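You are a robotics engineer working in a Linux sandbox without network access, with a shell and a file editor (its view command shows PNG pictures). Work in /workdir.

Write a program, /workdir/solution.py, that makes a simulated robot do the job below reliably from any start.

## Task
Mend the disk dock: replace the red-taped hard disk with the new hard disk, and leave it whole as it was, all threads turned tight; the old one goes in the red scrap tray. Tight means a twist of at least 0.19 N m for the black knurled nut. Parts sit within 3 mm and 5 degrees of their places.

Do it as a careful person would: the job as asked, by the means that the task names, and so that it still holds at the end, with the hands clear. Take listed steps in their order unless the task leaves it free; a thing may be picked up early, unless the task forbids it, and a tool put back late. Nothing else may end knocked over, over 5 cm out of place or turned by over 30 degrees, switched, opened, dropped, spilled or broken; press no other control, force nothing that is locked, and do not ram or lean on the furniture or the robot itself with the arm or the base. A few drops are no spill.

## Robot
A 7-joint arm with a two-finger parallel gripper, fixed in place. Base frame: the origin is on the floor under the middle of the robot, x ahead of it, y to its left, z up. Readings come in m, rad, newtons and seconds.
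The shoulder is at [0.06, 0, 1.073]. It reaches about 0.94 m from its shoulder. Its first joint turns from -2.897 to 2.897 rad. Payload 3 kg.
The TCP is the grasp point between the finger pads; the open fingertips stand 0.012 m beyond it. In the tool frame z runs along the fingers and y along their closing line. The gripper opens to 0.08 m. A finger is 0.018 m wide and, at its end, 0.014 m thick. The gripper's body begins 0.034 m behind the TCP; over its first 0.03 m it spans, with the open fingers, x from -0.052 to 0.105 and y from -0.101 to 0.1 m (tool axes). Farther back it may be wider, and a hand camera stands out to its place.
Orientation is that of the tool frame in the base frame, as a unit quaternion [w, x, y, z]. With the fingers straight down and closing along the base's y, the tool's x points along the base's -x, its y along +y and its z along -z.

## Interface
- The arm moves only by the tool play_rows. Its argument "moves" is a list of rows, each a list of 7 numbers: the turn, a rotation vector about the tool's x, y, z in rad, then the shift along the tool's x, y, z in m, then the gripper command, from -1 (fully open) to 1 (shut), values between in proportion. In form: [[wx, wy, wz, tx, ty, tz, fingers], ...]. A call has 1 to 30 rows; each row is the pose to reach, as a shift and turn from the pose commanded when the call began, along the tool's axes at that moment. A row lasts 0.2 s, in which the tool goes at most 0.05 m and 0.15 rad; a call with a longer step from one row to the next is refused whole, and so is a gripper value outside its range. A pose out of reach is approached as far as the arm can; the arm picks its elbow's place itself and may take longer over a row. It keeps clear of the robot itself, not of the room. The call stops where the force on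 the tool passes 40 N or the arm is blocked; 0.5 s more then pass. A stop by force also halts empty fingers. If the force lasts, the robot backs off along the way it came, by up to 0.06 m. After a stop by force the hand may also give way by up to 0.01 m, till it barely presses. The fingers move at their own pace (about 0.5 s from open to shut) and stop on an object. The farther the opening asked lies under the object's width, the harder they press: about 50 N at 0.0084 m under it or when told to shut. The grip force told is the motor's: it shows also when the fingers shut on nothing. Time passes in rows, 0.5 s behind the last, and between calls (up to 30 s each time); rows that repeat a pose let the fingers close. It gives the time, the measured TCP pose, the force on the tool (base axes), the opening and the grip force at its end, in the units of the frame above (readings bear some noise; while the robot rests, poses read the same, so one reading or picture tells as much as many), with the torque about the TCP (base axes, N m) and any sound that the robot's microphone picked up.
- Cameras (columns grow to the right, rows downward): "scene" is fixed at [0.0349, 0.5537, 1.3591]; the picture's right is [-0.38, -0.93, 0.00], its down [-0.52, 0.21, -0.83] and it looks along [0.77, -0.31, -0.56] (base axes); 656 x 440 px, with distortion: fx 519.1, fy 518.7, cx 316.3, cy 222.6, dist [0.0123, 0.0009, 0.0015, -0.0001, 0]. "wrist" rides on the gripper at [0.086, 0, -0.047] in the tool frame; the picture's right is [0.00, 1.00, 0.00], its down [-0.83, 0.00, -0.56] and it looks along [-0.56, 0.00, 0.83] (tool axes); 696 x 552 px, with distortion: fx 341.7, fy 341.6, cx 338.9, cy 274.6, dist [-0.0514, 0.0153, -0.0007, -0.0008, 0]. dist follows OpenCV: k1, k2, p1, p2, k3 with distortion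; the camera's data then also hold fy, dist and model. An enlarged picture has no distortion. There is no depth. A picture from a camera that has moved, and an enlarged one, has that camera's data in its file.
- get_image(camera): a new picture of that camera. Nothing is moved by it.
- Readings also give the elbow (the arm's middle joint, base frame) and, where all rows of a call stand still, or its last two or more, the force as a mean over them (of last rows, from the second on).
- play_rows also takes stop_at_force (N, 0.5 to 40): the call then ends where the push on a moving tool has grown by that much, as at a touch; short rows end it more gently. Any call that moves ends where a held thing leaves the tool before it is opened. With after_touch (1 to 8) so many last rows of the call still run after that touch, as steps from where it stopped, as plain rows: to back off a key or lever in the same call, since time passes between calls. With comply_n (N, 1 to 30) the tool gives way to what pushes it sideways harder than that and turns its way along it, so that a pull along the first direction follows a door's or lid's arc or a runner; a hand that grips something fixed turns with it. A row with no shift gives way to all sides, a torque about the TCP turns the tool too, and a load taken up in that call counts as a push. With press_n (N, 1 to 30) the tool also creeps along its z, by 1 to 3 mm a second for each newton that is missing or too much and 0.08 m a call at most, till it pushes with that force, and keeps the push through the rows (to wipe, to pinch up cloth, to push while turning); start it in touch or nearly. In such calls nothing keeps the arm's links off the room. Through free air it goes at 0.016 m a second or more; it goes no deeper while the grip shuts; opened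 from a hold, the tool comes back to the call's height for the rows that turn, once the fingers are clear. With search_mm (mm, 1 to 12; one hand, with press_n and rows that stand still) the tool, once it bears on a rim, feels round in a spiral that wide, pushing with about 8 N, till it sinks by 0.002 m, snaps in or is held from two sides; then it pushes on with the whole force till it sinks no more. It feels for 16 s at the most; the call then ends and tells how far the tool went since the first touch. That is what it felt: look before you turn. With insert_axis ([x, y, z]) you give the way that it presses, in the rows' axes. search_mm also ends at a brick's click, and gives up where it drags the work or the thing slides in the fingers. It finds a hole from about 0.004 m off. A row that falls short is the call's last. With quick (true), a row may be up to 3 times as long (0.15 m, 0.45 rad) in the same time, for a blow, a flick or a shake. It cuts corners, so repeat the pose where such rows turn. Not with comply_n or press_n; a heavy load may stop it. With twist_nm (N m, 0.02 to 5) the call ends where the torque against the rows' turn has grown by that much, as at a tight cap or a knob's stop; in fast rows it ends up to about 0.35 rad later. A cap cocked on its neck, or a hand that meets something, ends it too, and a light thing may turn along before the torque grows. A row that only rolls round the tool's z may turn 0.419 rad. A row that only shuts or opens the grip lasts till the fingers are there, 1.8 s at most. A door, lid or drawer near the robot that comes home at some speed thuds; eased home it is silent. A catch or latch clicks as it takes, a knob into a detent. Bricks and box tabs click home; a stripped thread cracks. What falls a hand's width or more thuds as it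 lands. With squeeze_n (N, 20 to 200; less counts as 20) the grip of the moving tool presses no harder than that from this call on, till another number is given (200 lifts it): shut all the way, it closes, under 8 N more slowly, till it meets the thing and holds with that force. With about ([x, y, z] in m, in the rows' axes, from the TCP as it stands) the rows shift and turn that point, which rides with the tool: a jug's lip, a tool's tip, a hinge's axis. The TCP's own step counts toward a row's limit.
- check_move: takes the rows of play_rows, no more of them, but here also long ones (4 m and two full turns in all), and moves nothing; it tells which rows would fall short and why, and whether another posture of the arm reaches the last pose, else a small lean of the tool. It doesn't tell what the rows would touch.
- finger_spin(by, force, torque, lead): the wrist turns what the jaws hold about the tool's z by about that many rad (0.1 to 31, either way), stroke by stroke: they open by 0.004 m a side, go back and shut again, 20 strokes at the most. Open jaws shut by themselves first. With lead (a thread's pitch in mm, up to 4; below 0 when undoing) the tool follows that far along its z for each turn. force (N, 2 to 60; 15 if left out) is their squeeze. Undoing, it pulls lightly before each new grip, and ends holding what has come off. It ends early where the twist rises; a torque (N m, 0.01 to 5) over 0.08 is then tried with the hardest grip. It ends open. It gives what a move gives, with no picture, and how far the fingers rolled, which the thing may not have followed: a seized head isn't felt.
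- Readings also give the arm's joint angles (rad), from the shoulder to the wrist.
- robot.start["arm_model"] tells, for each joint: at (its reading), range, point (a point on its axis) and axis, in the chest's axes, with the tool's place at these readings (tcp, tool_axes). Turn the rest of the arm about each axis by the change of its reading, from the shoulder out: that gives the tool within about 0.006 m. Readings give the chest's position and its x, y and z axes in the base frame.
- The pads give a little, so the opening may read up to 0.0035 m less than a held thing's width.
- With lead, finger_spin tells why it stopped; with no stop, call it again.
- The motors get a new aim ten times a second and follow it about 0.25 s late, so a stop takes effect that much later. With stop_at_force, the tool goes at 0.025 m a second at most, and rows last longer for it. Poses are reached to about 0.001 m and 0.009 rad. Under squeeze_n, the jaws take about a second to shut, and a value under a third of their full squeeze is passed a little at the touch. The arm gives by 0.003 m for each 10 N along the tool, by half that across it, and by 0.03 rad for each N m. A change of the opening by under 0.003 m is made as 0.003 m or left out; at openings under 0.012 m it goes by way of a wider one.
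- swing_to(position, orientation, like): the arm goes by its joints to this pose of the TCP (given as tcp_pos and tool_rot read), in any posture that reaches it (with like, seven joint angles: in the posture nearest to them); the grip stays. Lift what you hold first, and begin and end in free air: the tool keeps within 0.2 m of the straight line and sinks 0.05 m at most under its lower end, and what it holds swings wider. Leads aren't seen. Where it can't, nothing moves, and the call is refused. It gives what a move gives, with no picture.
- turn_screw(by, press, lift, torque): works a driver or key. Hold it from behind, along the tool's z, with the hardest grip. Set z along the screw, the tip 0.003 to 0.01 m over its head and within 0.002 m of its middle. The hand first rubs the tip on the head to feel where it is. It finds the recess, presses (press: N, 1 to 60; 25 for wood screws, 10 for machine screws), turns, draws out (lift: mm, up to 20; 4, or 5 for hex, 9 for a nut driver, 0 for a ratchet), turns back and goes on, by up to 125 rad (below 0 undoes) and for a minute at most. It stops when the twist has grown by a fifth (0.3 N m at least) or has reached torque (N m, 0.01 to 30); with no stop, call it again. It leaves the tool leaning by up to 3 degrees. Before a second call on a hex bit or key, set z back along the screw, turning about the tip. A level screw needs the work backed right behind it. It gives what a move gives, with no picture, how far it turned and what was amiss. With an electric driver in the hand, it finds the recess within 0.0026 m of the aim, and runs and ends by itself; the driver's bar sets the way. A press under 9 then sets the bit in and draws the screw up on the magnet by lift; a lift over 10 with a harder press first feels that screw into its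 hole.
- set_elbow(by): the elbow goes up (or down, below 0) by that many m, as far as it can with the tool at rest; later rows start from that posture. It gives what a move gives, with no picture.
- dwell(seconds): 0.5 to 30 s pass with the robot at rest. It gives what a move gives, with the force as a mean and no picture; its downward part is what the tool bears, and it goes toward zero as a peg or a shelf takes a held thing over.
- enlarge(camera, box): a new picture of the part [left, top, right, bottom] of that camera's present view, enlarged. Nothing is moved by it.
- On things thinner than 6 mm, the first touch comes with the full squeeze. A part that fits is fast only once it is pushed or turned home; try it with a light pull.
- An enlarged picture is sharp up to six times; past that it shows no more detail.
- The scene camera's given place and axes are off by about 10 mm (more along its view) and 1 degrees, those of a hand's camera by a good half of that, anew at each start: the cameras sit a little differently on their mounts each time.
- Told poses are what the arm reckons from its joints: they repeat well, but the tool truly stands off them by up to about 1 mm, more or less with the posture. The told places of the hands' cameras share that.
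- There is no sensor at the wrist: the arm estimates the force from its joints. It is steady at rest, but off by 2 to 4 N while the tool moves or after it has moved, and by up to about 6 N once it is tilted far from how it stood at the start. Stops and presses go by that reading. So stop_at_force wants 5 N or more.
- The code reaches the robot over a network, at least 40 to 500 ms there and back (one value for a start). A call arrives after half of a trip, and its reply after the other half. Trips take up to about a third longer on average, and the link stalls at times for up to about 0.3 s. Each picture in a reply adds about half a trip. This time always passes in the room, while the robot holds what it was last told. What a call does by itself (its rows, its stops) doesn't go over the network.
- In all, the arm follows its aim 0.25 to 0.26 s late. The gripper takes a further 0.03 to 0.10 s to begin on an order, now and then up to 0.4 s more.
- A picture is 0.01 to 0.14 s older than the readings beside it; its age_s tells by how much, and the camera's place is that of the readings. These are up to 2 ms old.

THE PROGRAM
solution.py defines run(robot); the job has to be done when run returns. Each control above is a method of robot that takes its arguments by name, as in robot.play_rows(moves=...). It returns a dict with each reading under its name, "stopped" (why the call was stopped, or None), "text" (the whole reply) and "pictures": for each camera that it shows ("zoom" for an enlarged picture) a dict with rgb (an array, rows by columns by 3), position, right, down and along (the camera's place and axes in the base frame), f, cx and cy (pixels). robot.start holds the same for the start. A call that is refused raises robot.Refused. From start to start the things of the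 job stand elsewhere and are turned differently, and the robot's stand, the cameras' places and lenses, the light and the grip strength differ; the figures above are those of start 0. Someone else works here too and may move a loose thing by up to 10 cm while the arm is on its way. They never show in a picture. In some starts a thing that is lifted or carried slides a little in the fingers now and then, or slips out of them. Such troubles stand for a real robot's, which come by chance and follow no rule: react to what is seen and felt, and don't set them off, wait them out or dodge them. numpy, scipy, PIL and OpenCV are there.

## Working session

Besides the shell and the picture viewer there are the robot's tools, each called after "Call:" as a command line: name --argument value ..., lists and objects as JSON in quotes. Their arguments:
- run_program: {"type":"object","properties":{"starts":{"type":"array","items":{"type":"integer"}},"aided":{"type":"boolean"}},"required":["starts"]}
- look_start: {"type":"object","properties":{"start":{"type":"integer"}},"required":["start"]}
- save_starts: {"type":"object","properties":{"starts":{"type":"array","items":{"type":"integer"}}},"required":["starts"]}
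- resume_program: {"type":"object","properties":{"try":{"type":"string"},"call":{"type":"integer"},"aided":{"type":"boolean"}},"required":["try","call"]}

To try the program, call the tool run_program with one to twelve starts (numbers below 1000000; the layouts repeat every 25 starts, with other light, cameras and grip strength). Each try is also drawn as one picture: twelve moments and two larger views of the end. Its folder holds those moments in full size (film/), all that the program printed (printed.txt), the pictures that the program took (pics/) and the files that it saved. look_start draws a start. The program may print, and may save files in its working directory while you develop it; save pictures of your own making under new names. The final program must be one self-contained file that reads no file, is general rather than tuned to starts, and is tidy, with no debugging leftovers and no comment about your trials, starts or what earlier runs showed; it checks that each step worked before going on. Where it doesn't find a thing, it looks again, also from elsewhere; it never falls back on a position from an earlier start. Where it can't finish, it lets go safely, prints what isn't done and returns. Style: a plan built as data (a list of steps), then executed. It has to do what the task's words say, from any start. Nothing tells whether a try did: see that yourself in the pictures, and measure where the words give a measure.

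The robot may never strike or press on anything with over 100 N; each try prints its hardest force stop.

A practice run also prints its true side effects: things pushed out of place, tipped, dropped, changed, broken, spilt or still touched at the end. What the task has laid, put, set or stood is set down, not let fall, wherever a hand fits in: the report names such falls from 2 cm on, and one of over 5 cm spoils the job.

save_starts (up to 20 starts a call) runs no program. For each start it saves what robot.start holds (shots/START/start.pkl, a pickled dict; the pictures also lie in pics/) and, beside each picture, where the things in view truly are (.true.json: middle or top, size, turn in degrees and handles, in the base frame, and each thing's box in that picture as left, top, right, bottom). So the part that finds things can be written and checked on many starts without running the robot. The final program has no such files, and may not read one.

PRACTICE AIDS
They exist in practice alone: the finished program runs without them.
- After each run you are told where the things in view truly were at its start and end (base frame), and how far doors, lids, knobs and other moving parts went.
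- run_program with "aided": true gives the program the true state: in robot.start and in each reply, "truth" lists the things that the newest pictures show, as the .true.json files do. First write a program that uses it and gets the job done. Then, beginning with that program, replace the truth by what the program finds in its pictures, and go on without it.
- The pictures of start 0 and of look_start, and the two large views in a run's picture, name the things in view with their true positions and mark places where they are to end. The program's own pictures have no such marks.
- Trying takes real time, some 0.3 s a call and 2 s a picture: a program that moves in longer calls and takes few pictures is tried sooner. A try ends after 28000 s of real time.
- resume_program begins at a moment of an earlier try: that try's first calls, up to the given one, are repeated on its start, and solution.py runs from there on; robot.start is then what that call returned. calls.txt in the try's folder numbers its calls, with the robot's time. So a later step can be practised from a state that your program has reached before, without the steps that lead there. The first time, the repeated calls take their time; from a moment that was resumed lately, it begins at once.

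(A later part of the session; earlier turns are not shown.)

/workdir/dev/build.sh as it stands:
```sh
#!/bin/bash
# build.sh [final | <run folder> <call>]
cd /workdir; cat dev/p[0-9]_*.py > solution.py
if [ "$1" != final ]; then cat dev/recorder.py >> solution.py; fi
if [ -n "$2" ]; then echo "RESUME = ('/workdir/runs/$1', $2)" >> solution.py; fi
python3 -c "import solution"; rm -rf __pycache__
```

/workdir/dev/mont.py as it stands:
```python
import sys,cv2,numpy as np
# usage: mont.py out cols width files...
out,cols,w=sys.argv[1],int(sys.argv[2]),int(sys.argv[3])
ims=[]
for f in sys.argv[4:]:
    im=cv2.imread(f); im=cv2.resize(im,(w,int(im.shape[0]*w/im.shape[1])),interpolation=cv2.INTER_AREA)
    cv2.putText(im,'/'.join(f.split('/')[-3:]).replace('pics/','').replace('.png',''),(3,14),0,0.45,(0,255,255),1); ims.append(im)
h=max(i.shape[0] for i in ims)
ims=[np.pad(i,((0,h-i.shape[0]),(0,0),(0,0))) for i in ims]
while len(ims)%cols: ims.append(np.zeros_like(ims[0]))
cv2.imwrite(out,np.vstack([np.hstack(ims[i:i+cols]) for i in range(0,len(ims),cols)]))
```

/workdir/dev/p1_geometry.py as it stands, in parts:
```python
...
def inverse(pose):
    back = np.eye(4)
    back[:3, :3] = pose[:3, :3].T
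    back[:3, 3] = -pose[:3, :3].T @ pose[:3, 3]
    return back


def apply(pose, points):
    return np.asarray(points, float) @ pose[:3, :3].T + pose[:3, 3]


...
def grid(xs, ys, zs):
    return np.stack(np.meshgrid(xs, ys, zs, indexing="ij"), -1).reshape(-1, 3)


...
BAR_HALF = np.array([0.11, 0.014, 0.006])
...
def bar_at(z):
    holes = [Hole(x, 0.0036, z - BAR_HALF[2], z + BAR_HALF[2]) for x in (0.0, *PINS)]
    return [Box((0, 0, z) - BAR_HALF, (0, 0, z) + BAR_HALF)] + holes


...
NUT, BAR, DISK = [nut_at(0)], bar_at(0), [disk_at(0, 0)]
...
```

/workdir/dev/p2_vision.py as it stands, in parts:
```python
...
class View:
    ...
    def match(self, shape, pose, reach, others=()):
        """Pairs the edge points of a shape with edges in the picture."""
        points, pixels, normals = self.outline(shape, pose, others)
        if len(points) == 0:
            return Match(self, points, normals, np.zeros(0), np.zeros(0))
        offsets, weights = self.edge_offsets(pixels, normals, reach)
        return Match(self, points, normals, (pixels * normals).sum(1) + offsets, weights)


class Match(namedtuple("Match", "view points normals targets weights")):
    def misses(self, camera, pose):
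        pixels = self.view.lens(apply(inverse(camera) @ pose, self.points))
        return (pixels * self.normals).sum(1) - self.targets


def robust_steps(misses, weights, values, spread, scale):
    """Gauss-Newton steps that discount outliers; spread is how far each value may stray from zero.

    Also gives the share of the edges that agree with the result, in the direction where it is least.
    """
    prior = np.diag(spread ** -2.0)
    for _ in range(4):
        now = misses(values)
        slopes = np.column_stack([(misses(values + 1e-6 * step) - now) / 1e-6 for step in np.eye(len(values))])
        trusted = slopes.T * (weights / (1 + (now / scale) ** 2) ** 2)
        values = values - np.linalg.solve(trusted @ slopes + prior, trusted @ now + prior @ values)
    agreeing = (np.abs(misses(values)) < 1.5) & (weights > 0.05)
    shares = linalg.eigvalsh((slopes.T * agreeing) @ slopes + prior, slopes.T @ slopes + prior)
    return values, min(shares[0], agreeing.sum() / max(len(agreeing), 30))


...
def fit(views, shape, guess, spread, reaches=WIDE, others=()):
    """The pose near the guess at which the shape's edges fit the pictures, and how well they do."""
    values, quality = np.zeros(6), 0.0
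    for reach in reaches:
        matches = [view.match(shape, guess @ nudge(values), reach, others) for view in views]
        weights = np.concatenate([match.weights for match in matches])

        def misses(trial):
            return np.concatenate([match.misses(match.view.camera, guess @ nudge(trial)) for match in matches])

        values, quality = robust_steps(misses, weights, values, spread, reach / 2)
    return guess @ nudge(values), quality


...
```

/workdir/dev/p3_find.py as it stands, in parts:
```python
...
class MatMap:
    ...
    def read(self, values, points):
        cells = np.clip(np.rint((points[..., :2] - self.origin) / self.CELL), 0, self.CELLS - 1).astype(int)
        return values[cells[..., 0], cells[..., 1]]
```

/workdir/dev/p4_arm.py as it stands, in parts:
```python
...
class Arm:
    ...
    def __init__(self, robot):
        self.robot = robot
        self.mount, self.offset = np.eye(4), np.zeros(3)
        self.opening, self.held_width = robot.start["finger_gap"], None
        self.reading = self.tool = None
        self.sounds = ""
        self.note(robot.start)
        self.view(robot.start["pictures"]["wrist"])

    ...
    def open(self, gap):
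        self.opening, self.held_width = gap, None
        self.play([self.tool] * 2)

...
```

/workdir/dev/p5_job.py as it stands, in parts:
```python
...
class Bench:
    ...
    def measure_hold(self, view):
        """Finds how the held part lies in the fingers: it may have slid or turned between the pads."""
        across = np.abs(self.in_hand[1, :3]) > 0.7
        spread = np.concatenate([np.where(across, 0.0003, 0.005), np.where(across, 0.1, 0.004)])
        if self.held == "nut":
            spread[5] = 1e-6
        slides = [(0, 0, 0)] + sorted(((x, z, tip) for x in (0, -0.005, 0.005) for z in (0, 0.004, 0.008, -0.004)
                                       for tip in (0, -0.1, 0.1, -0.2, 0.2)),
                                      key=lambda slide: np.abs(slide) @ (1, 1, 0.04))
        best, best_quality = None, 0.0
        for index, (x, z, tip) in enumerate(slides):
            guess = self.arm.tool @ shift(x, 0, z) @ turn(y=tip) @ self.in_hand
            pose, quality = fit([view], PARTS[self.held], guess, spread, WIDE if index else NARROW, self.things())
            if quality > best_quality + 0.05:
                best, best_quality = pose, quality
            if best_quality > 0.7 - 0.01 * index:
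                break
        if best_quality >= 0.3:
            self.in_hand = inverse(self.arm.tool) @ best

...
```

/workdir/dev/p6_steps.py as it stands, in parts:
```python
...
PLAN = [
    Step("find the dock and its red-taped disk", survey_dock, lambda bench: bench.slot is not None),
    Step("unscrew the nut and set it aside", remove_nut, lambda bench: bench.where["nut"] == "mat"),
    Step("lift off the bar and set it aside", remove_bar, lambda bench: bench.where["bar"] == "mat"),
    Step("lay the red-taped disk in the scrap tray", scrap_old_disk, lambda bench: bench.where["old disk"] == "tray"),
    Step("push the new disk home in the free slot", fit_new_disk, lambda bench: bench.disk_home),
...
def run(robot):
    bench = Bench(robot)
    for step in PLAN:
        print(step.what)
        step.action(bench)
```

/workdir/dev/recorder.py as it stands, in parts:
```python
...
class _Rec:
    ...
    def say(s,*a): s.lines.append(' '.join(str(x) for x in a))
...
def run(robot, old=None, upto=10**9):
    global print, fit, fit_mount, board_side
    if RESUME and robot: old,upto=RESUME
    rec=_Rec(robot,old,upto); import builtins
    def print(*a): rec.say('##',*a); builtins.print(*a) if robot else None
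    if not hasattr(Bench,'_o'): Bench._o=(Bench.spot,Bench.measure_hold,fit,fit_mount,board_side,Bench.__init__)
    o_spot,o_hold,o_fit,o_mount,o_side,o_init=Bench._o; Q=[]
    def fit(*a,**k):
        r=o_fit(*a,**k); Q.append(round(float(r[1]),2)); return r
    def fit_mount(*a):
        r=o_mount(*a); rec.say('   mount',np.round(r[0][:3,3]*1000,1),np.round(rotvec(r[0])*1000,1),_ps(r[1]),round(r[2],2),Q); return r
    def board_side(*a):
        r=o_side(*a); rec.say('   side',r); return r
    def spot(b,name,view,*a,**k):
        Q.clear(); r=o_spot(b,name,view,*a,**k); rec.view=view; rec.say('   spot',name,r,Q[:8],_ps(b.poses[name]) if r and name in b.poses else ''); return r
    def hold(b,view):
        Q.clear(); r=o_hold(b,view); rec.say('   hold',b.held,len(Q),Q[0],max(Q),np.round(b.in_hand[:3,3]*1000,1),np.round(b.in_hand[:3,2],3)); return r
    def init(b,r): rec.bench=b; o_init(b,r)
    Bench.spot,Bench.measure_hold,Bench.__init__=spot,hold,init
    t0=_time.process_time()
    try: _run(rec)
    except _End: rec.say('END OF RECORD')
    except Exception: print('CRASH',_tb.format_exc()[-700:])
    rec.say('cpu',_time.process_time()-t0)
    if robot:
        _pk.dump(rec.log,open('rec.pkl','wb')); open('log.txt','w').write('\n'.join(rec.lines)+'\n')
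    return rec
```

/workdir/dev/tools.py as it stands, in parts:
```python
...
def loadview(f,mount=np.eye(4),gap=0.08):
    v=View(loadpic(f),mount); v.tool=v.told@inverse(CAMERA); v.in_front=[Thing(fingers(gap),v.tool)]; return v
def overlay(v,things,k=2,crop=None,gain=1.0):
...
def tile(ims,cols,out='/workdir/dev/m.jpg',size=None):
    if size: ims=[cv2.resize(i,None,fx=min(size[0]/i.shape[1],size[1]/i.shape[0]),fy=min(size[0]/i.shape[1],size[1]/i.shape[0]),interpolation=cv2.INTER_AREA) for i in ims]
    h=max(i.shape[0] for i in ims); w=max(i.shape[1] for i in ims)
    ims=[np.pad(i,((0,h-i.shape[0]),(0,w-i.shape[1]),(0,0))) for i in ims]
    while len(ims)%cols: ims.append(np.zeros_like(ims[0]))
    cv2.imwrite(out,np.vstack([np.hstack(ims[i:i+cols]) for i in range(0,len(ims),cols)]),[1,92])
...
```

Call:
run_program --starts '[1,2,3,4,5,6,7,8]' --aided true

```text
start 1: the program ran to its end; ended at 363 s after 142 calls; force stops 0; side effects: none; picture: runs/011_start1/film.png
truly, at the start (base frame, m): disk dock middle [0.238, 0.713, 0.807], turned 36.0 degrees; blue hold-down bar middle [0.238, 0.713, 0.861], turned 36.0 degrees; hard disk middle [0.184, 0.675, 0.804], turned 36.0 degrees; hard disk middle [0.429, 0.719, 0.796], turned 9.0 degrees; hard disk middle [0.26, 0.73, 0.804], turned 36.0 degrees; hard disk middle [0.291, 0.752, 0.804], turned 36.0 degrees; black knurled nut middle [0.238, 0.713, 0.876], turned 36.0 degrees; red-taped hard disk middle [0.215, 0.697, 0.804], turned 36.0 degrees; red scrap tray top [-0.013, 0.626, 0.744], turned 0.0 degrees; red scrap tray middle [-0.013, 0.626, 0.755], turned 0.0 degrees
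truly, at the end (base frame, m): disk dock middle [0.238, 0.713, 0.807], turned 36.0 degrees; blue hold-down bar middle [0.366, 0.563, 0.746], turned 20.0 degrees; hard disk middle [0.184, 0.675, 0.804], turned 36.0 degrees; hard disk middle [0.215, 0.697, 0.804], turned 36.0 degrees; hard disk middle [0.26, 0.73, 0.804], turned 36.0 degrees; hard disk middle [0.291, 0.752, 0.804], turned 36.0 degrees; black knurled nut middle [0.128, 0.532, 0.749], turned 5.0 degrees; disk holder middle [0.429, 0.719, 0.756], turned 9.0 degrees; white tray middle [0.681, 0.656, 0.758], turned 0.0 degrees
find the dock and its red-taped disk
unscrew the nut and set it aside
lift off the bar and set it aside
lay the red-taped disk in the scrap tray
push the new disk home in the free slot
put the bar back on its pins
CRASH ~~~^^^^^^^
  File "solution.py", line 1197, in refit_bar
    bench.take("bar", lambda: grip, 2 * BAR_HALF[1], 0.05)
    ~~~~~~~~~~^^^^^^^^^^^^^^^^^^^^^^^^^^^^^^^^^^^^^^^^^^^^
  File "solution.py", line 927, in take
    self.reach_for(part, grip, min(width + 0.016, FULLY_OPEN), clear)
    ~~~~~~~~~~~~~~^^^^^^^^^^^^^^^^^^^^^^^^^^^^^^^^^^^^^^^^^^^^^^^^^^^
  File "solution.py", line 913, in reach_for
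    self.line_up(host, lambda: raised(self.pose(part) @ chosen, clear))
    ~~~~~~~~~~~~^^^^^^^^^^^^^^^^^^^^^^^^^^^^^^^^^^^^^^^^^^^^^^^^^^^^^^^
  File "solution.py", line 869, in line_up
    raise Trouble(f"the {name} is no longer where it was")
<run_path>.Trouble: the bar is no longer where it was

start 2: the program ran to its end; ended at 645 s after 212 calls; force stops 0; side effects: none; picture: runs/011_start2/film.png
truly, at the start (base frame, m): disk dock middle [0.277, 0.682, 0.807], turned 18.0 degrees; blue hold-down bar middle [0.277, 0.682, 0.861], turned 18.0 degrees; hard disk middle [0.214, 0.662, 0.804], turned 18.0 degrees; hard disk middle [0.488, 0.658, 0.796], turned 17.0 degrees; hard disk middle [0.304, 0.691, 0.804], turned 18.0 degrees; hard disk middle [0.34, 0.703, 0.804], turned 18.0 degrees; black knurled nut middle [0.277, 0.682, 0.876], turned 18.0 degrees; red-taped hard disk middle [0.25, 0.674, 0.804], turned 18.0 degrees; red scrap tray top [0.037, 0.676, 0.744], turned 0.0 degrees
truly, at the end (base frame, m): disk dock middle [0.277, 0.682, 0.807], turned 18.0 degrees; blue hold-down bar middle [0.277, 0.682, 0.861], turned 18.0 degrees; hard disk middle [0.214, 0.662, 0.804], turned 18.0 degrees; hard disk middle [0.25, 0.673, 0.804], turned 18.0 degrees; hard disk middle [0.304, 0.691, 0.804], turned 18.0 degrees; hard disk middle [0.34, 0.703, 0.804], turned 18.0 degrees; black knurled nut middle [0.277, 0.682, 0.876], turned -6.0 degrees; red-taped hard disk middle [0.036, 0.676, 0.751], turned 179.0 degrees; red scrap tray top [0.037, 0.676, 0.744], turned 0.0 degrees; disk holder middle [0.488, 0.658, 0.756], turned 17.0 degrees; red scrap tray middle [0.037, 0.676, 0.755], turned 0.0 degrees; leaflet middle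 [0.201, 1.022, 0.873], turned -11.0 degrees
find the dock and its red-taped disk
unscrew the nut and set it aside
lift off the bar and set it aside
lay the red-taped disk in the scrap tray
push the new disk home in the free slot
put the bar back on its pins
screw the nut on tight

start 3: the program ran to its end; ended at 1 s after 1 calls; force stops 0; side effects: none; picture: runs/011_start3/film.png
truly, at the start (base frame, m): disk dock middle [0.61, 0.381, 0.807], turned -30.0 degrees; blue hold-down bar middle [0.61, 0.381, 0.861], turned -30.0 degrees; hard disk middle [0.552, 0.414, 0.804], turned -30.0 degrees; hard disk middle [0.751, 0.251, 0.796], turned -60.0 degrees; hard disk middle [0.634, 0.368, 0.804], turned -30.0 degrees; hard disk middle [0.667, 0.349, 0.804], turned -30.0 degrees; black knurled nut middle [0.61, 0.381, 0.876], turned -30.0 degrees; red-taped hard disk middle [0.585, 0.395, 0.804], turned -30.0 degrees; red scrap tray top [0.433, 0.523, 0.744], turned -45.0 degrees; disk holder middle [0.751, 0.251, 0.756], turned -60.0 degrees
truly, at the end (base frame, m): disk dock middle [0.61, 0.381, 0.807], turned -30.0 degrees; blue hold-down bar middle [0.61, 0.381, 0.861], turned -30.0 degrees; hard disk middle [0.552, 0.414, 0.804], turned -30.0 degrees; hard disk middle [0.751, 0.251, 0.796], turned -60.0 degrees; hard disk middle [0.634, 0.368, 0.804], turned -30.0 degrees; hard disk middle [0.667, 0.349, 0.804], turned -30.0 degrees; black knurled nut middle [0.61, 0.381, 0.876], turned -30.0 degrees; red-taped hard disk middle [0.585, 0.395, 0.804], turned -30.0 degrees; red scrap tray top [0.433, 0.523, 0.744], turned -45.0 degrees; disk holder middle [0.751, 0.251, 0.756], turned -60.0 degrees
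find the dock and its red-taped disk
CRASH ne 678, in move
    stopped = self.play(poses[:20])
  File "solution.py", line 657, in play
    stopped = self.note(self.robot.play_rows(moves=rows, **options))
                        ~~~~~~~~~~~~~~~~~~~~^^^^^^^^^^^^^^^^^^^^^^^
  File "solution.py", line 1286, in <lambda>
    def __getattr__(s,name): return lambda **kw: s._call(name,kw)
                                                 ~~~~~~~^^^^^^^^^
  File "solution.py", line 1277, in _call
    if 'refused' in r: s.say(s.n,name,k,'REFUSED',r['refused']); s.n+=1; raise s.Refused(r['refused'])
                                                                         ^^^^^^^^^^^^^^^^^^^^^^^^^^^^^
Refused: -1.0025 is not a number from -1 to 1

start 4: the program ran to its end; ended at 581 s after 186 calls; force stops 0; side effects: none; picture: runs/011_start4/film.png
truly, at the start (base frame, m): disk dock middle [0.61, 0.444, 0.807], turned -95.0 degrees; blue hold-down bar middle [0.61, 0.444, 0.861], turned -95.0 degrees; hard disk middle [0.616, 0.509, 0.804], turned -95.0 degrees; hard disk middle [0.735, 0.324, 0.796], turned -56.0 degrees; hard disk middle [0.608, 0.416, 0.804], turned -95.0 degrees; hard disk middle [0.605, 0.378, 0.804], turned -95.0 degrees; black knurled nut middle [0.61, 0.444, 0.876], turned -95.0 degrees; red-taped hard disk middle [0.613, 0.471, 0.804], turned -95.0 degrees; red scrap tray top [0.398, 0.558, 0.744], turned -45.0 degrees
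truly, at the end (base frame, m): disk dock middle [0.61, 0.444, 0.807], turned -94.0 degrees; blue hold-down bar middle [0.61, 0.444, 0.861], turned -94.0 degrees; hard disk middle [0.616, 0.509, 0.804], turned -94.0 degrees; hard disk middle [0.613, 0.471, 0.804], turned -95.0 degrees; hard disk middle [0.608, 0.416, 0.804], turned -94.0 degrees; hard disk middle [0.605, 0.378, 0.804], turned -94.0 degrees; black knurled nut middle [0.61, 0.444, 0.876], turned 76.0 degrees; red-taped hard disk middle [0.399, 0.556, 0.751], turned -60.0 degrees; red scrap tray top [0.398, 0.558, 0.744], turned -45.0 degrees; disk holder middle [0.735, 0.324, 0.756], turned -56.0 degrees; leaflet middle [0.811, 0.608, 0.873], turned -47.0 degrees; red scrap tray middle [0.398, 0.558, 0.755], turned -45.0 degrees
find the dock and its red-taped disk
unscrew the nut and set it aside
lift off the bar and set it aside
lay the red-taped disk in the scrap tray
push the new disk home in the free slot
put the bar back on its pins
screw the nut on tight

start 5: the program ran to its end; ended at 220 s after 42 calls; force stops 0; side effects: none; picture: runs/011_start5/film.png
truly, at the start (base frame, m): disk dock middle [0.267, 0.718, 0.807], turned -27.0 degrees; blue hold-down bar middle [0.267, 0.718, 0.861], turned -27.0 degrees; hard disk middle [0.208, 0.747, 0.804], turned -27.0 degrees; hard disk middle [0.445, 0.703, 0.796], turned 1.0 degrees; hard disk middle [0.292, 0.705, 0.804], turned -27.0 degrees; hard disk middle [0.326, 0.688, 0.804], turned -27.0 degrees; black knurled nut middle [0.267, 0.718, 0.876], turned -27.0 degrees; red-taped hard disk middle [0.242, 0.73, 0.804], turned -27.0 degrees; red scrap tray top [0.037, 0.726, 0.744], turned 0.0 degrees
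truly, at the end (base frame, m): disk dock middle [0.267, 0.718, 0.807], turned -27.0 degrees; blue hold-down bar middle [0.267, 0.718, 0.861], turned -27.0 degrees; hard disk middle [0.208, 0.747, 0.804], turned -27.0 degrees; hard disk middle [0.445, 0.703, 0.796], turned 1.0 degrees; hard disk middle [0.292, 0.705, 0.804], turned -27.0 degrees; hard disk middle [0.326, 0.688, 0.804], turned -27.0 degrees; black knurled nut middle [0.302, 0.702, 0.876], turned 6.0 degrees; red-taped hard disk middle [0.242, 0.73, 0.804], turned -27.0 degrees; red scrap tray top [0.037, 0.726, 0.744], turned 0.0 degrees; disk holder middle [0.445, 0.703, 0.756], turned 1.0 degrees; red scrap tray middle [0.037, 0.726, 0.755], turned 0.0 degrees; leaflet middle [0.29, 1.053, 0.873], turned -12.0 degrees
find the dock and its red-taped disk
unscrew the nut and set it aside
CRASH c)
         ~~~~^^^^^
  File "solution.py", line 1245, in run
    step.action(bench)
    ~~~~~~~~~~~^^^^^^^
  File "solution.py", line 1074, in remove_nut
    bench.set_down(place)
    ~~~~~~~~~~~~~~^^^^^^^
  File "solution.py", line 978, in set_down
    self.travel(raised(place @ inverse(self.in_hand), 0.03))
    ~~~~~~~~~~~^^^^^^^^^^^^^^^^^^^^^^^^^^^^^^^^^^^^^^^^^^^^^
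  File "solution.py", line 786, in travel
    self.arm.move(drawn_in(over))
    ~~~~~~~~~~~~~^^^^^^^^^^^^^^^^
  File "solution.py", line 678, in move
    stopped = self.play(poses[:20])
  File "solution.py", line 659, in play
    raise Trouble("it slipped out of the fingers")
<run_path>.Trouble: it slipped out of the fingers

start 6: the program ran to its end; ended at 243 s after 46 calls; force stops 0; side effects: disks nut is still touched; picture: runs/011_start6/film.png
truly, at the start (base frame, m): disk dock middle [0.287, 0.665, 0.807], turned 45.0 degrees; blue hold-down bar middle [0.287, 0.665, 0.861], turned 45.0 degrees; hard disk middle [0.24, 0.618, 0.804], turned 45.0 degrees; hard disk middle [0.48, 0.746, 0.796], turned -6.0 degrees; hard disk middle [0.306, 0.685, 0.804], turned 45.0 degrees; hard disk middle [0.333, 0.712, 0.804], turned 45.0 degrees; black knurled nut middle [0.287, 0.665, 0.876], turned 45.0 degrees; red-taped hard disk middle [0.267, 0.645, 0.804], turned 45.0 degrees; red scrap tray top [0.037, 0.676, 0.744], turned 0.0 degrees
truly, at the end (base frame, m): disk dock middle [0.287, 0.665, 0.807], turned 45.0 degrees; blue hold-down bar middle [0.287, 0.665, 0.861], turned 45.0 degrees; hard disk middle [0.24, 0.618, 0.804], turned 45.0 degrees; hard disk middle [0.48, 0.746, 0.796], turned -6.0 degrees; hard disk middle [0.306, 0.685, 0.804], turned 45.0 degrees; hard disk middle [0.333, 0.712, 0.804], turned 45.0 degrees; black knurled nut middle [0.058, 0.548, 0.75], turned -17.0 degrees; red-taped hard disk middle [0.267, 0.645, 0.804], turned 45.0 degrees; red scrap tray top [0.037, 0.676, 0.744], turned 0.0 degrees; red scrap tray middle [0.037, 0.676, 0.755], turned 0.0 degrees; black volume knob middle [-0.2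, 0.766, 0.748], turned 0.0 degrees
find the dock and its red-taped disk
unscrew the nut and set it aside
CRASH Traceback (most recent call last):
  File "solution.py", line 1308, in run
    try: _run(rec)
         ~~~~^^^^^
  File "solution.py", line 1245, in run
    step.action(bench)
    ~~~~~~~~~~~^^^^^^^
  File "solution.py", line 1074, in remove_nut
    bench.set_down(place)
    ~~~~~~~~~~~~~~^^^^^^^
  File "solution.py", line 982, in set_down
    raise Trouble(f"something is under the {part}")
<run_path>.Trouble: something is under the nut

start 7: the program ran to its end; ended at 1 s after 1 calls; force stops 0; side effects: none; picture: runs/011_start7/film.png
truly, at the start (base frame, m): disk dock middle [0.19, 0.77, 0.807], turned -20.0 degrees; blue hold-down bar middle [0.19, 0.77, 0.861], turned -20.0 degrees; hard disk middle [0.128, 0.793, 0.804], turned -20.0 degrees; hard disk middle [0.368, 0.821, 0.796], turned 6.0 degrees; hard disk middle [0.216, 0.76, 0.804], turned -20.0 degrees; hard disk middle [0.252, 0.747, 0.804], turned -20.0 degrees; black knurled nut middle [0.19, 0.77, 0.876], turned -20.0 degrees; red-taped hard disk middle [0.164, 0.78, 0.804], turned -20.0 degrees; red scrap tray top [-0.013, 0.726, 0.744], turned 0.0 degrees
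truly, at the end (base frame, m): disk dock middle [0.19, 0.77, 0.807], turned -20.0 degrees; blue hold-down bar middle [0.19, 0.77, 0.861], turned -20.0 degrees; hard disk middle [0.128, 0.793, 0.804], turned -20.0 degrees; hard disk middle [0.368, 0.821, 0.796], turned 6.0 degrees; hard disk middle [0.216, 0.76, 0.804], turned -20.0 degrees; hard disk middle [0.252, 0.747, 0.804], turned -20.0 degrees; black knurled nut middle [0.19, 0.77, 0.876], turned -20.0 degrees; red-taped hard disk middle [0.164, 0.78, 0.804], turned -20.0 degrees; red scrap tray top [-0.013, 0.726, 0.744], turned 0.0 degrees
find the dock and its red-taped disk
CRASH ine 678, in move
    stopped = self.play(poses[:20])
  File "solution.py", line 657, in play
    stopped = self.note(self.robot.play_rows(moves=rows, **options))
                        ~~~~~~~~~~~~~~~~~~~~^^^^^^^^^^^^^^^^^^^^^^^
  File "solution.py", line 1286, in <lambda>
    def __getattr__(s,name): return lambda **kw: s._call(name,kw)
                                                 ~~~~~~~^^^^^^^^^
  File "solution.py", line 1277, in _call
    if 'refused' in r: s.say(s.n,name,k,'REFUSED',r['refused']); s.n+=1; raise s.Refused(r['refused'])
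                                                                         ^^^^^^^^^^^^^^^^^^^^^^^^^^^^^
Refused: -1.005 is not a number from -1 to 1

start 8: the program ran to its end; ended at 1 s after 1 calls; force stops 0; side effects: none; picture: runs/011_start8/film.png
truly, at the start (base frame, m): disk dock middle [0.209, 0.671, 0.807], turned 34.0 degrees; blue hold-down bar middle [0.209, 0.671, 0.861], turned 34.0 degrees; hard disk middle [0.154, 0.635, 0.804], turned 34.0 degrees; hard disk middle [0.439, 0.699, 0.796], turned -36.0 degrees; hard disk middle [0.232, 0.687, 0.804], turned 34.0 degrees; hard disk middle [0.263, 0.708, 0.804], turned 34.0 degrees; black knurled nut middle [0.209, 0.671, 0.876], turned 34.0 degrees; red-taped hard disk middle [0.185, 0.656, 0.804], turned 34.0 degrees; red scrap tray top [-0.013, 0.676, 0.744], turned 0.0 degrees
truly, at the end (base frame, m): disk dock middle [0.209, 0.671, 0.807], turned 34.0 degrees; blue hold-down bar middle [0.209, 0.671, 0.861], turned 34.0 degrees; hard disk middle [0.154, 0.635, 0.804], turned 34.0 degrees; hard disk middle [0.439, 0.699, 0.796], turned -36.0 degrees; hard disk middle [0.232, 0.687, 0.804], turned 34.0 degrees; hard disk middle [0.263, 0.708, 0.804], turned 34.0 degrees; black knurled nut middle [0.209, 0.671, 0.876], turned 34.0 degrees; red-taped hard disk middle [0.185, 0.656, 0.804], turned 34.0 degrees; red scrap tray top [-0.013, 0.676, 0.744], turned 0.0 degrees
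find the dock and its red-taped disk
CRASH ne 678, in move
    stopped = self.play(poses[:20])
  File "solution.py", line 657, in play
    stopped = self.note(self.robot.play_rows(moves=rows, **options))
                        ~~~~~~~~~~~~~~~~~~~~^^^^^^^^^^^^^^^^^^^^^^^
  File "solution.py", line 1286, in <lambda>
    def __getattr__(s,name): return lambda **kw: s._call(name,kw)
                                                 ~~~~~~~^^^^^^^^^
  File "solution.py", line 1277, in _call
    if 'refused' in r: s.say(s.n,name,k,'REFUSED',r['refused']); s.n+=1; raise s.Refused(r['refused'])
                                                                         ^^^^^^^^^^^^^^^^^^^^^^^^^^^^^
Refused: -1.0025 is not a number from -1 to 1
```

```bash
cd /workdir; dev/lg 011_start1 400 | grep -v '^ *File\|^ *[~^]\|^    [a-z]' | tail -14; echo; dev/lg 011_start5 400 230| grep -v '^ *File\|^ *[~^]\|^    [a-z]' | tail -14; echo; dev/lg 011_start6 400 | grep -v '^ *File\|^ *[~^]\|^    [a-z]' | tail -16; grep -h '   hold' runs/011_start{1,2,4}/log.txt | cut -c1-80 | awk '{k=$2 $3; if (k!=p || $3>1) print; p=k}' | head -50; python3 dev/mont.py dev/m.jpg 3 600 $(ls runs/011_start1/pics/*wrist.png | tail -1) $(ls runs/011_start6/pics/*wrist.png | tail -1) $(ls runs/011_start5/film/* | tail -1); ls runs/011_start5/film/
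```

```text
## put the bar back on its pins
134 p2} t 354.9 [0.2272, 0.6799, 0.9175] F [3.3, 0.2, 2.4] g 0.044 q7 -0.651   
135 p14} t 358.4 [0.367, 0.5621, 0.9168] F [2.6, 1.9, 1.8] g 0.044 q7 0.829   
   spot bar True [1.0] [0.3673 0.5607 0.7461] y20.1 t0.0
137 p4} t 360.1 [0.3656, 0.5623, 0.8044] F [1.3, 0.1, 1.7] g 0.044 q7 0.871   
   spot bar True [0.64] [0.3674 0.5607 0.7461] y20.0 t0.0
139 p1} t 361.2 [0.3668, 0.5623, 0.804] F [1.0, -1.0, 1.7] g 0.044 q7 0.869   
   spot bar True [0.64] [0.3672 0.5610 0.7461] y20.1 t0.0
141 p1} t 362.2 [0.3666, 0.5625, 0.8031] F [0.7, -0.9, 2.4] g 0.044 q7 0.86   
   spot bar False [0.42, 0.42, 0.42] 
## CRASH ~~~^^^^^^^
<run_path>.Trouble: the bar is no longer where it was

cpu 10.436613098

   spot dock True [0.8] [0.2667 0.7195 0.7397] y-27.0 t0.0
37 finger {by: -31, lead: -1.0, force: 25, torque: 1.0} t 111.7 [0.2671, 0.7183, 0.8816] F [-0.3, -1.8, 0.5] g 0.0389 q7 -3.327   -16.406
      TRUE black knurled nut [0.267, 0.718, 0.878] -165.0 0
38 finger {by: -31, lead: -1.0, force: 25, torque: 1.0} t 185.3 [0.2672, 0.7177, 0.8845] F [-0.3, -1.5, 0.2] g 0.0389 q7 -3.344   -15.708
      TRUE black knurled nut [0.267, 0.718, 0.881] 18.0 0
39 finger {by: -31, lead: -1.0, force: 25, torque: 1.0} t 216.1 [0.2679, 0.7177, 0.8905] F [0.1, -1.0, -1.0] g 0.0248 q7 -3.344 STOP it has come off its thread and is still held  -6.283
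      TRUE black knurled nut [0.268, 0.717, 0.887] 20.0 0
40 p3, squeeze_n: 200} t 217.4 [0.2679, 0.7176, 0.8904] F [0.1, -1.0, -1.0] g 0.0248 q7 -3.344   
41 p1} t 218.2 [0.2676, 0.7175, 0.9194] F [-0.1, 0.2, 0.2] g 0.0248 q7 -3.355   
42 p20} t 219.9 [0.3198, 0.6932, 0.9201] F [0.0, -0.8, 2.5] g 0.0 q7 -2.803 STOP 5: the held thing left the tool; the commanded pose is now the measured one  
## CRASH c)
<run_path>.Trouble: it slipped out of the fingers

cpu 6.796131609

37 finger {by: -31, lead: -1.0, force: 25, torque: 1.0} t 229.3 [0.2871, 0.6643, 0.8925] F [1.2, 0.8, -0.6] g 0.0236 q7 -3.353 STOP it has come off its thread and is stil
      TRUE black knurled nut [0.287, 0.665, 0.887] 179.0 1
38 p3, squeeze_n: 200} t 230.6 [0.2871, 0.6643, 0.8925] F [1.2, 0.8, -0.6] g 0.0234 q7 -3.353   
39 p1} t 231.4 [0.2872, 0.6641, 0.9189] F [1.0, 1.7, -0.6] g 0.0234 q7 -3.367   
40 p20} t 236.1 [0.1039, 0.568, 0.919] F [1.5, 0.9, -0.4] g 0.0234 q7 -0.564   
41 p5} t 237.8 [0.0584, 0.5452, 0.9184] F [1.3, 0.7, -0.7] g 0.0234 q7 0.154   
42 p4} t 239.3 [0.0573, 0.5443, 0.7842] F [0.7, 1.2, -0.5] g 0.0234 q7 0.342   
      TRUE black knurled nut [0.057, 0.543, 0.779] -17.0 1
   hold nut 21 0.44 0.54 [4.5 0.1 2.2] [ 0.07  -0.    -0.998]
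44 p1} t 240.9 [0.0572, 0.5492, 0.762] F [0.6, 0.9, -0.3] g 0.0234 q7 0.325   
45 p3, sf: 6} t 242.2 [0.0584, 0.5495, 0.7552] F [1.5, -0.5, 1.3] g 0.0234 q7 0.333 STOP 3:   
46 p2, sf: 6} t 243.3 [0.0581, 0.5497, 0.7551] F [1.0, -1.0, 0.7] g 0.0234 q7 0.333 STOP 2:   
## CRASH Traceback (most recent call last):
<run_path>.Trouble: something is under the nut

cpu 7.025141912
   hold nut 5 0.56 0.66 [-0.4 -0.   5.4] [-0.02   0.001 -1.   ]
   hold bar 1 1.0 1.0 [-0.7 -0.1  8.6] [ 0. -0. -1.]
   hold old disk 1 0.91 0.91 [-0.3 -0.  43.6] [-0.005 -0.002 -1.   ]
   hold old disk 1 0.91 0.91 [-0.1  0.  43.3] [-0.001 -0.002 -1.   ]
   hold new disk 1 1.0 1.0 [-16.3  -0.1  42.3] [-0.109 -0.    -0.994]
   hold new disk 1 0.97 0.97 [-16.4  -0.1  42.3] [-0.109 -0.001 -0.994]
   hold new disk 1 1.0 1.0 [-16.5  -0.1  42.3] [-0.109 -0.    -0.994]
   hold new disk 1 0.97 0.97 [-16.5  -0.1  42.3] [-0.109 -0.001 -0.994]
   hold nut 6 0.07 0.66 [-1.   0.  10.3] [-0.019  0.001 -1.   ]
   hold bar 1 0.88 0.88 [ 2.  -0.1  6.9] [ 0.01  -0.006 -1.   ]
   hold old disk 1 0.91 0.91 [-0.5 -0.2 43. ] [-0.005  0.007 -1.   ]
   hold old disk 1 1.0 1.0 [-0.3 -0.2 42.8] [-0.001  0.007 -1.   ]
   hold new disk 1 0.98 0.98 [-20.4   0.3  40.5] [-0.01  -0.002 -1.   ]
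   hold new disk 1 0.95 0.95 [-20.4   0.3  40.5] [-0.01  -0.002 -1.   ]
   hold new disk 1 0.88 0.88 [-20.5   0.3  40.5] [-0.01  -0.002 -1.   ]
   hold new disk 1 0.92 0.92 [-20.5   0.3  40.6] [-0.011 -0.001 -1.   ]
   hold new disk 1 0.92 0.92 [-20.4   0.3  40.5] [-0.01  -0.001 -1.   ]
   hold bar 1 1.0 1.0 [-0.9  0.2  7.7] [ 0.009 -0.002 -1.   ]
   hold nut 1 1.0 1.0 [-0.7  0.1  5.4] [-0.011 -0.004 -1.   ]
   hold bar 1 1.0 1.0 [ 0.2 -0.   7.9] [-0.005 -0.001 -1.   ]
   hold old disk 1 0.94 0.94 [-0.4  0.2 42.1] [-0.011 -0.009 -1.   ]
   hold old disk 1 0.9 0.9 [-0.3  0.3 41.4] [ 0.014 -0.008 -1.   ]
   hold new disk 1 0.93 0.93 [-20.9  -0.2  39.5] [-0.     0.004 -1.   ]
   hold new disk 1 0.87 0.87 [-20.8  -0.2  39.4] [ 0.001  0.004 -1.   ]
   hold new disk 1 0.84 0.84 [-20.8  -0.2  39.4] [ 0.002  0.003 -1.   ]
   hold new disk 1 0.89 0.89 [-20.8  -0.2  39.3] [ 0.002  0.003 -1.   ]
   hold new disk 1 0.81 0.81 [-20.8  -0.2  39.4] [ 0.001  0.003 -1.   ]
   hold bar 1 1.0 1.0 [ 0.  -0.1  7.4] [-0.001  0.005 -1.   ]
   hold bar 2 0.66 0.74 [ 0.  -0.1  9.3] [-0.003  0.005 -1.   ]
   hold nut 1 0.88 0.88 [-1.7  0.   5.6] [-0.018 -0.004 -1.   ]
   hold nut 7 0.64 0.65 [-1.3  0.1  5.5] [-0.02  -0.004 -1.   ]
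   hold nut 1 0.8 0.8 [-1.6  0.1  5.6] [-0.021 -0.004 -1.   ]
   hold nut 2 0.53 0.7 [-1.8  0.   6.2] [ 0.034 -0.004 -0.999]
00_0s.png
01_6s.png
02_13s.png
03_22s.png
04_30s.png
05_36s.png
06_36s.png
07_42s.png
08_112s.png
09_185s.png
10_216s.png
11_220s.png
```

View /workdir/dev/m.jpg

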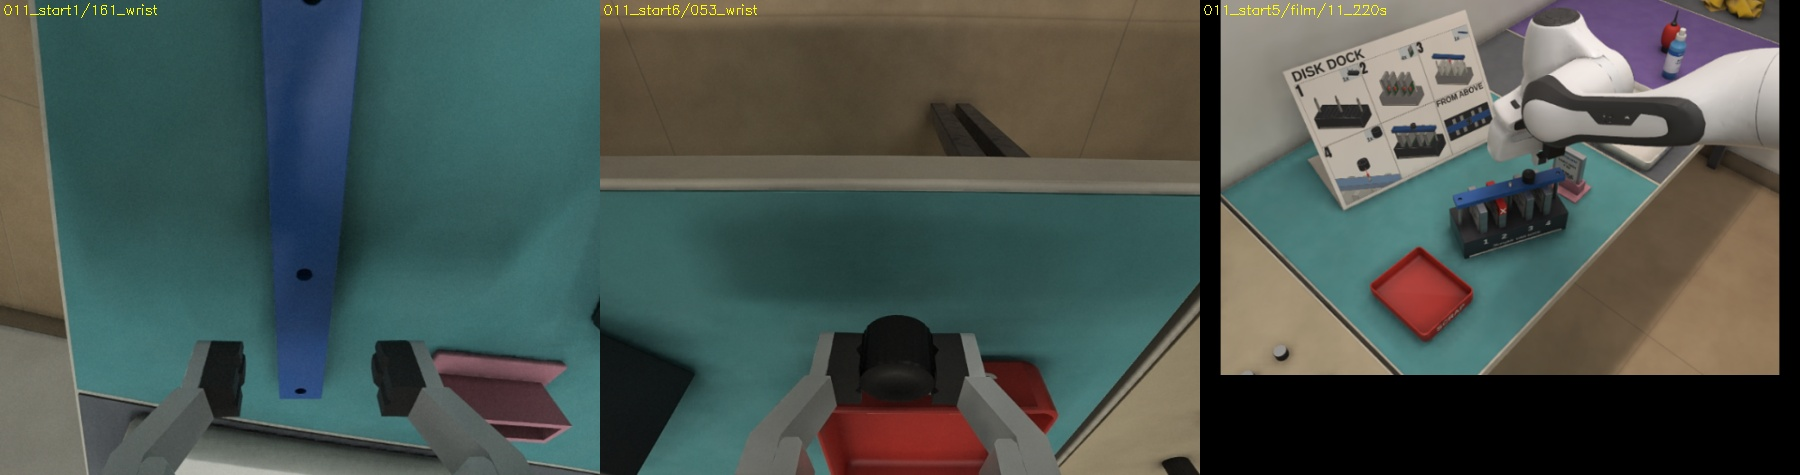

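```bash
cd /workdir && cat > /tmp/t.py <<'E'
exec(open('/workdir/dev/tools.py').read())
ims=[]
rec=run(None,'/workdir/runs/011_start1'); b=rec.bench
ims.append(overlay(rec.view,[(BAR,b.poses['bar'])],4,[280,290,430,480],2.2))
ims.append(overlay(rec.view,[(BAR,b.poses['bar'])],4,[280,0,430,190],2.2))
for r,n in (('011_start6',43),('011_start2',None),('011_start1',None),('011_start4',None)):
    if n is None:
        L=open(f'runs/{r}/log.txt').read().split('\n'); i=[k for k,l in enumerate(L) if 'hold nut' in l][0]
        n=int([l for l in L[:i] if 'get_image' in l][-1].split()[0])
    rec=run(None,'/workdir/runs/'+r,n); b=rec.bench
    f=[l for l in rec.lines if 'get_image' in l][-1].split()[-1]
    v=loadview(f,b.arm.mount,b.arm.gap); pr(r,[l for l in rec.lines if 'hold' in l or 'mount' in l][-1][:100],f)
    ims.append(overlay(v,[(NUT,v.tool@b.in_hand)],5,[270,340,420,490],3.5))
tile(ims,3,size=(600,620))
E
python3 /tmp/t.py
```

```text
011_start6    hold nut 21 0.44 0.54 [4.5 0.1 2.2] [ 0.07  -0.    -0.998] /workdir/runs/011_start6/pics/053_wrist.png
011_start2    hold nut 6 0.07 0.66 [-1.   0.  10.3] [-0.019  0.001 -1.   ] /workdir/runs/011_start2/pics/057_wrist.png
011_start1    hold nut 5 0.56 0.66 [-0.4 -0.   5.4] [-0.02   0.001 -1.   ] /workdir/runs/011_start1/pics/058_wrist.png
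011_start4    hold nut 1 1.0 1.0 [-1.6 -0.   6.4] [-0.013 -0.001 -1.   ] /workdir/runs/011_start4/pics/058_wrist.png
```

View /workdir/dev/m.jpg

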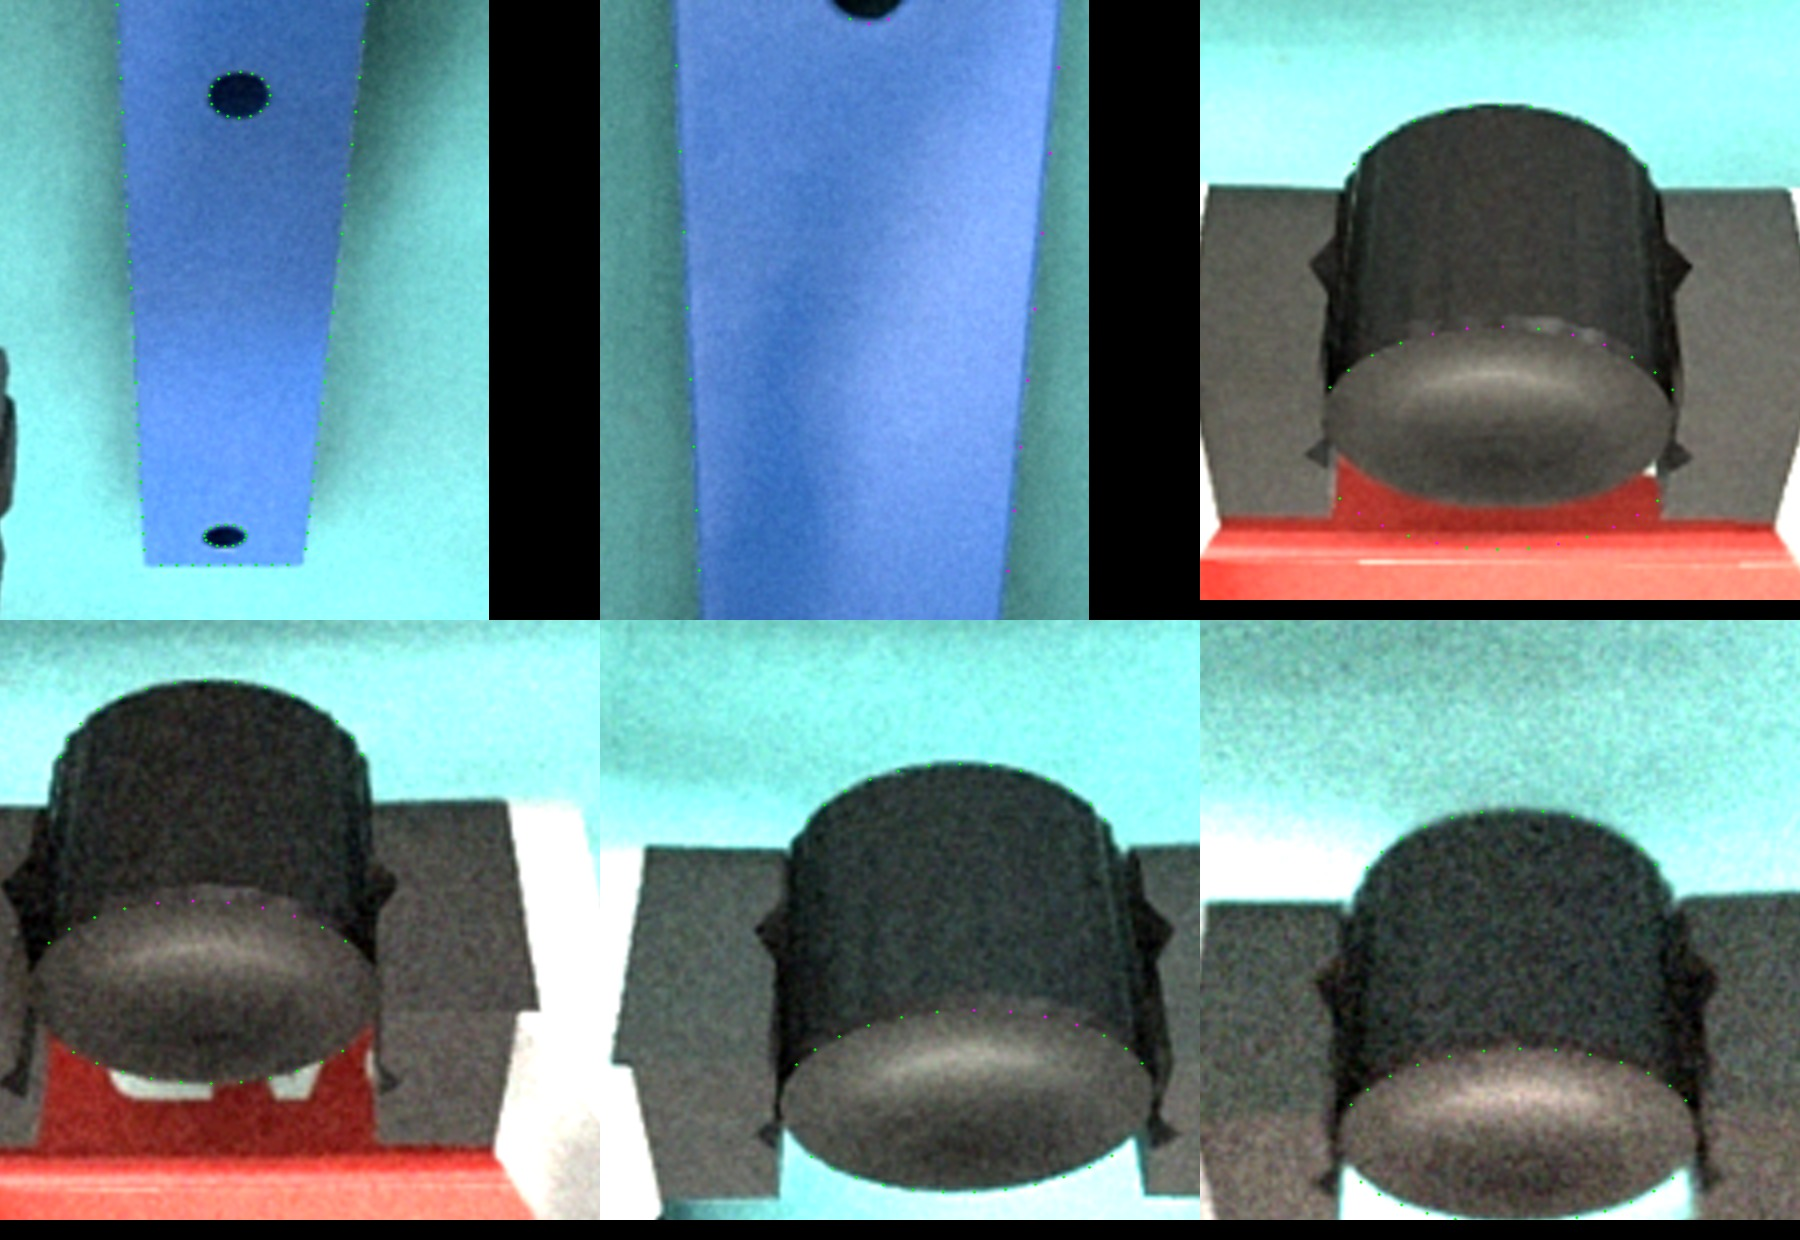

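```bash
cd /workdir && python3 - <<'E'
def sub(f,*pairs):
    s=open(f).read()
    for a,b in pairs:
        assert a in s,(f,a)
        s=s.replace(a,b)
    open(f,'w').write(s)
sub('dev/p2_vision.py',
("return Match(self, points, normals, np.zeros(0), np.zeros(0))","return Match(self, points, normals, *np.zeros((3, 0)))"),
("        return Match(self, points, normals, (pixels * normals).sum(1) + offsets, weights)",
 "        tolerances = 1 + 0.0004 * self.focal[0] / apply(inverse(self.camera) @ pose, points)[:, 2]\n        return Match(self, points, normals, (pixels * normals).sum(1) + offsets, weights, tolerances)"),
('"view points normals targets weights"','"view points normals targets weights tolerances"'),
("def robust_steps(misses, weights, values, spread, scale):","def robust_steps(misses, matches, values, spread, scale):"),
("    prior = np.diag(spread ** -2.0)\n","    prior = np.diag(spread ** -2.0)\n    weights = np.concatenate([match.weights for match in matches])\n    tolerances = np.concatenate([match.tolerances for match in matches])\n"),
("< 1.5) & (weights > 0.05)","< tolerances) & (weights > 0.05)"),
("        weights = np.concatenate([match.weights for match in matches])\n\n","\n"),
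("robust_steps(misses, weights,","robust_steps(misses, matches,"))
sub('dev/p1_geometry.py',("(0, 0, z) + BAR_HALF)]","(0, 0, z) + BAR_HALF, fillet=0.0005)]"))
sub('dev/p4_arm.py',('robot.start["finger_gap"], None','FULLY_OPEN, None'))
sub('dev/p5_job.py',('''        if self.held == "nut":
            spread[5] = 1e-6
        slides = [(0, 0, 0)] + sorted(((x, z, tip) for x in (0, -0.005, 0.005) for z in (0, 0.004, 0.008, -0.004)
                                       for tip in (0, -0.1, 0.1, -0.2, 0.2)),
                                      key=lambda slide: np.abs(slide) @ (1, 1, 0.04))
''','''        slides = grid((0, -0.005, 0.005), (0, 0.003, 0.006, 0.009, -0.003), (0, -0.1, 0.1, -0.2, 0.2))
        if self.held == "nut":
            spread, slides = np.array([0.0003, 0.0003, 0.005, 0.004, 0.004, 1e-6]), slides[:25:5]
        slides = [(0, 0, 0)] + sorted(slides, key=lambda slide: np.abs(slide) @ (1, 1, 0.04))
'''))
sub('dev/recorder.py',("except Exception: print('CRASH',_tb.format_exc()[-700:])","except Exception as e: rec.say(*[f'{f.name}:{f.lineno}' for f in _tb.extract_tb(e.__traceback__)]); print('CRASH',repr(e))"),
("builtins.print(*a) if robot else None","builtins.print(*a) if robot and a[0] not in [s.what for s in PLAN] else None"))
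open('dev/sub.py','w').write('''def sub(f,*pairs):
    f='/workdir/dev/'+f; s=open(f).read()
    for a,b in pairs:
        assert a in s,(f,a)
        s=s.replace(a,b)
    open(f,'w').write(s)
def between(f,a,b,new):
    f='/workdir/dev/'+f; s=open(f).read(); i=s.index(a); j=s.index(b,i) if b else len(s)
    open(f,'w').write(s[:i]+new+s[j:])
''')
E
dev/build.sh
```

```text
(no output)
```

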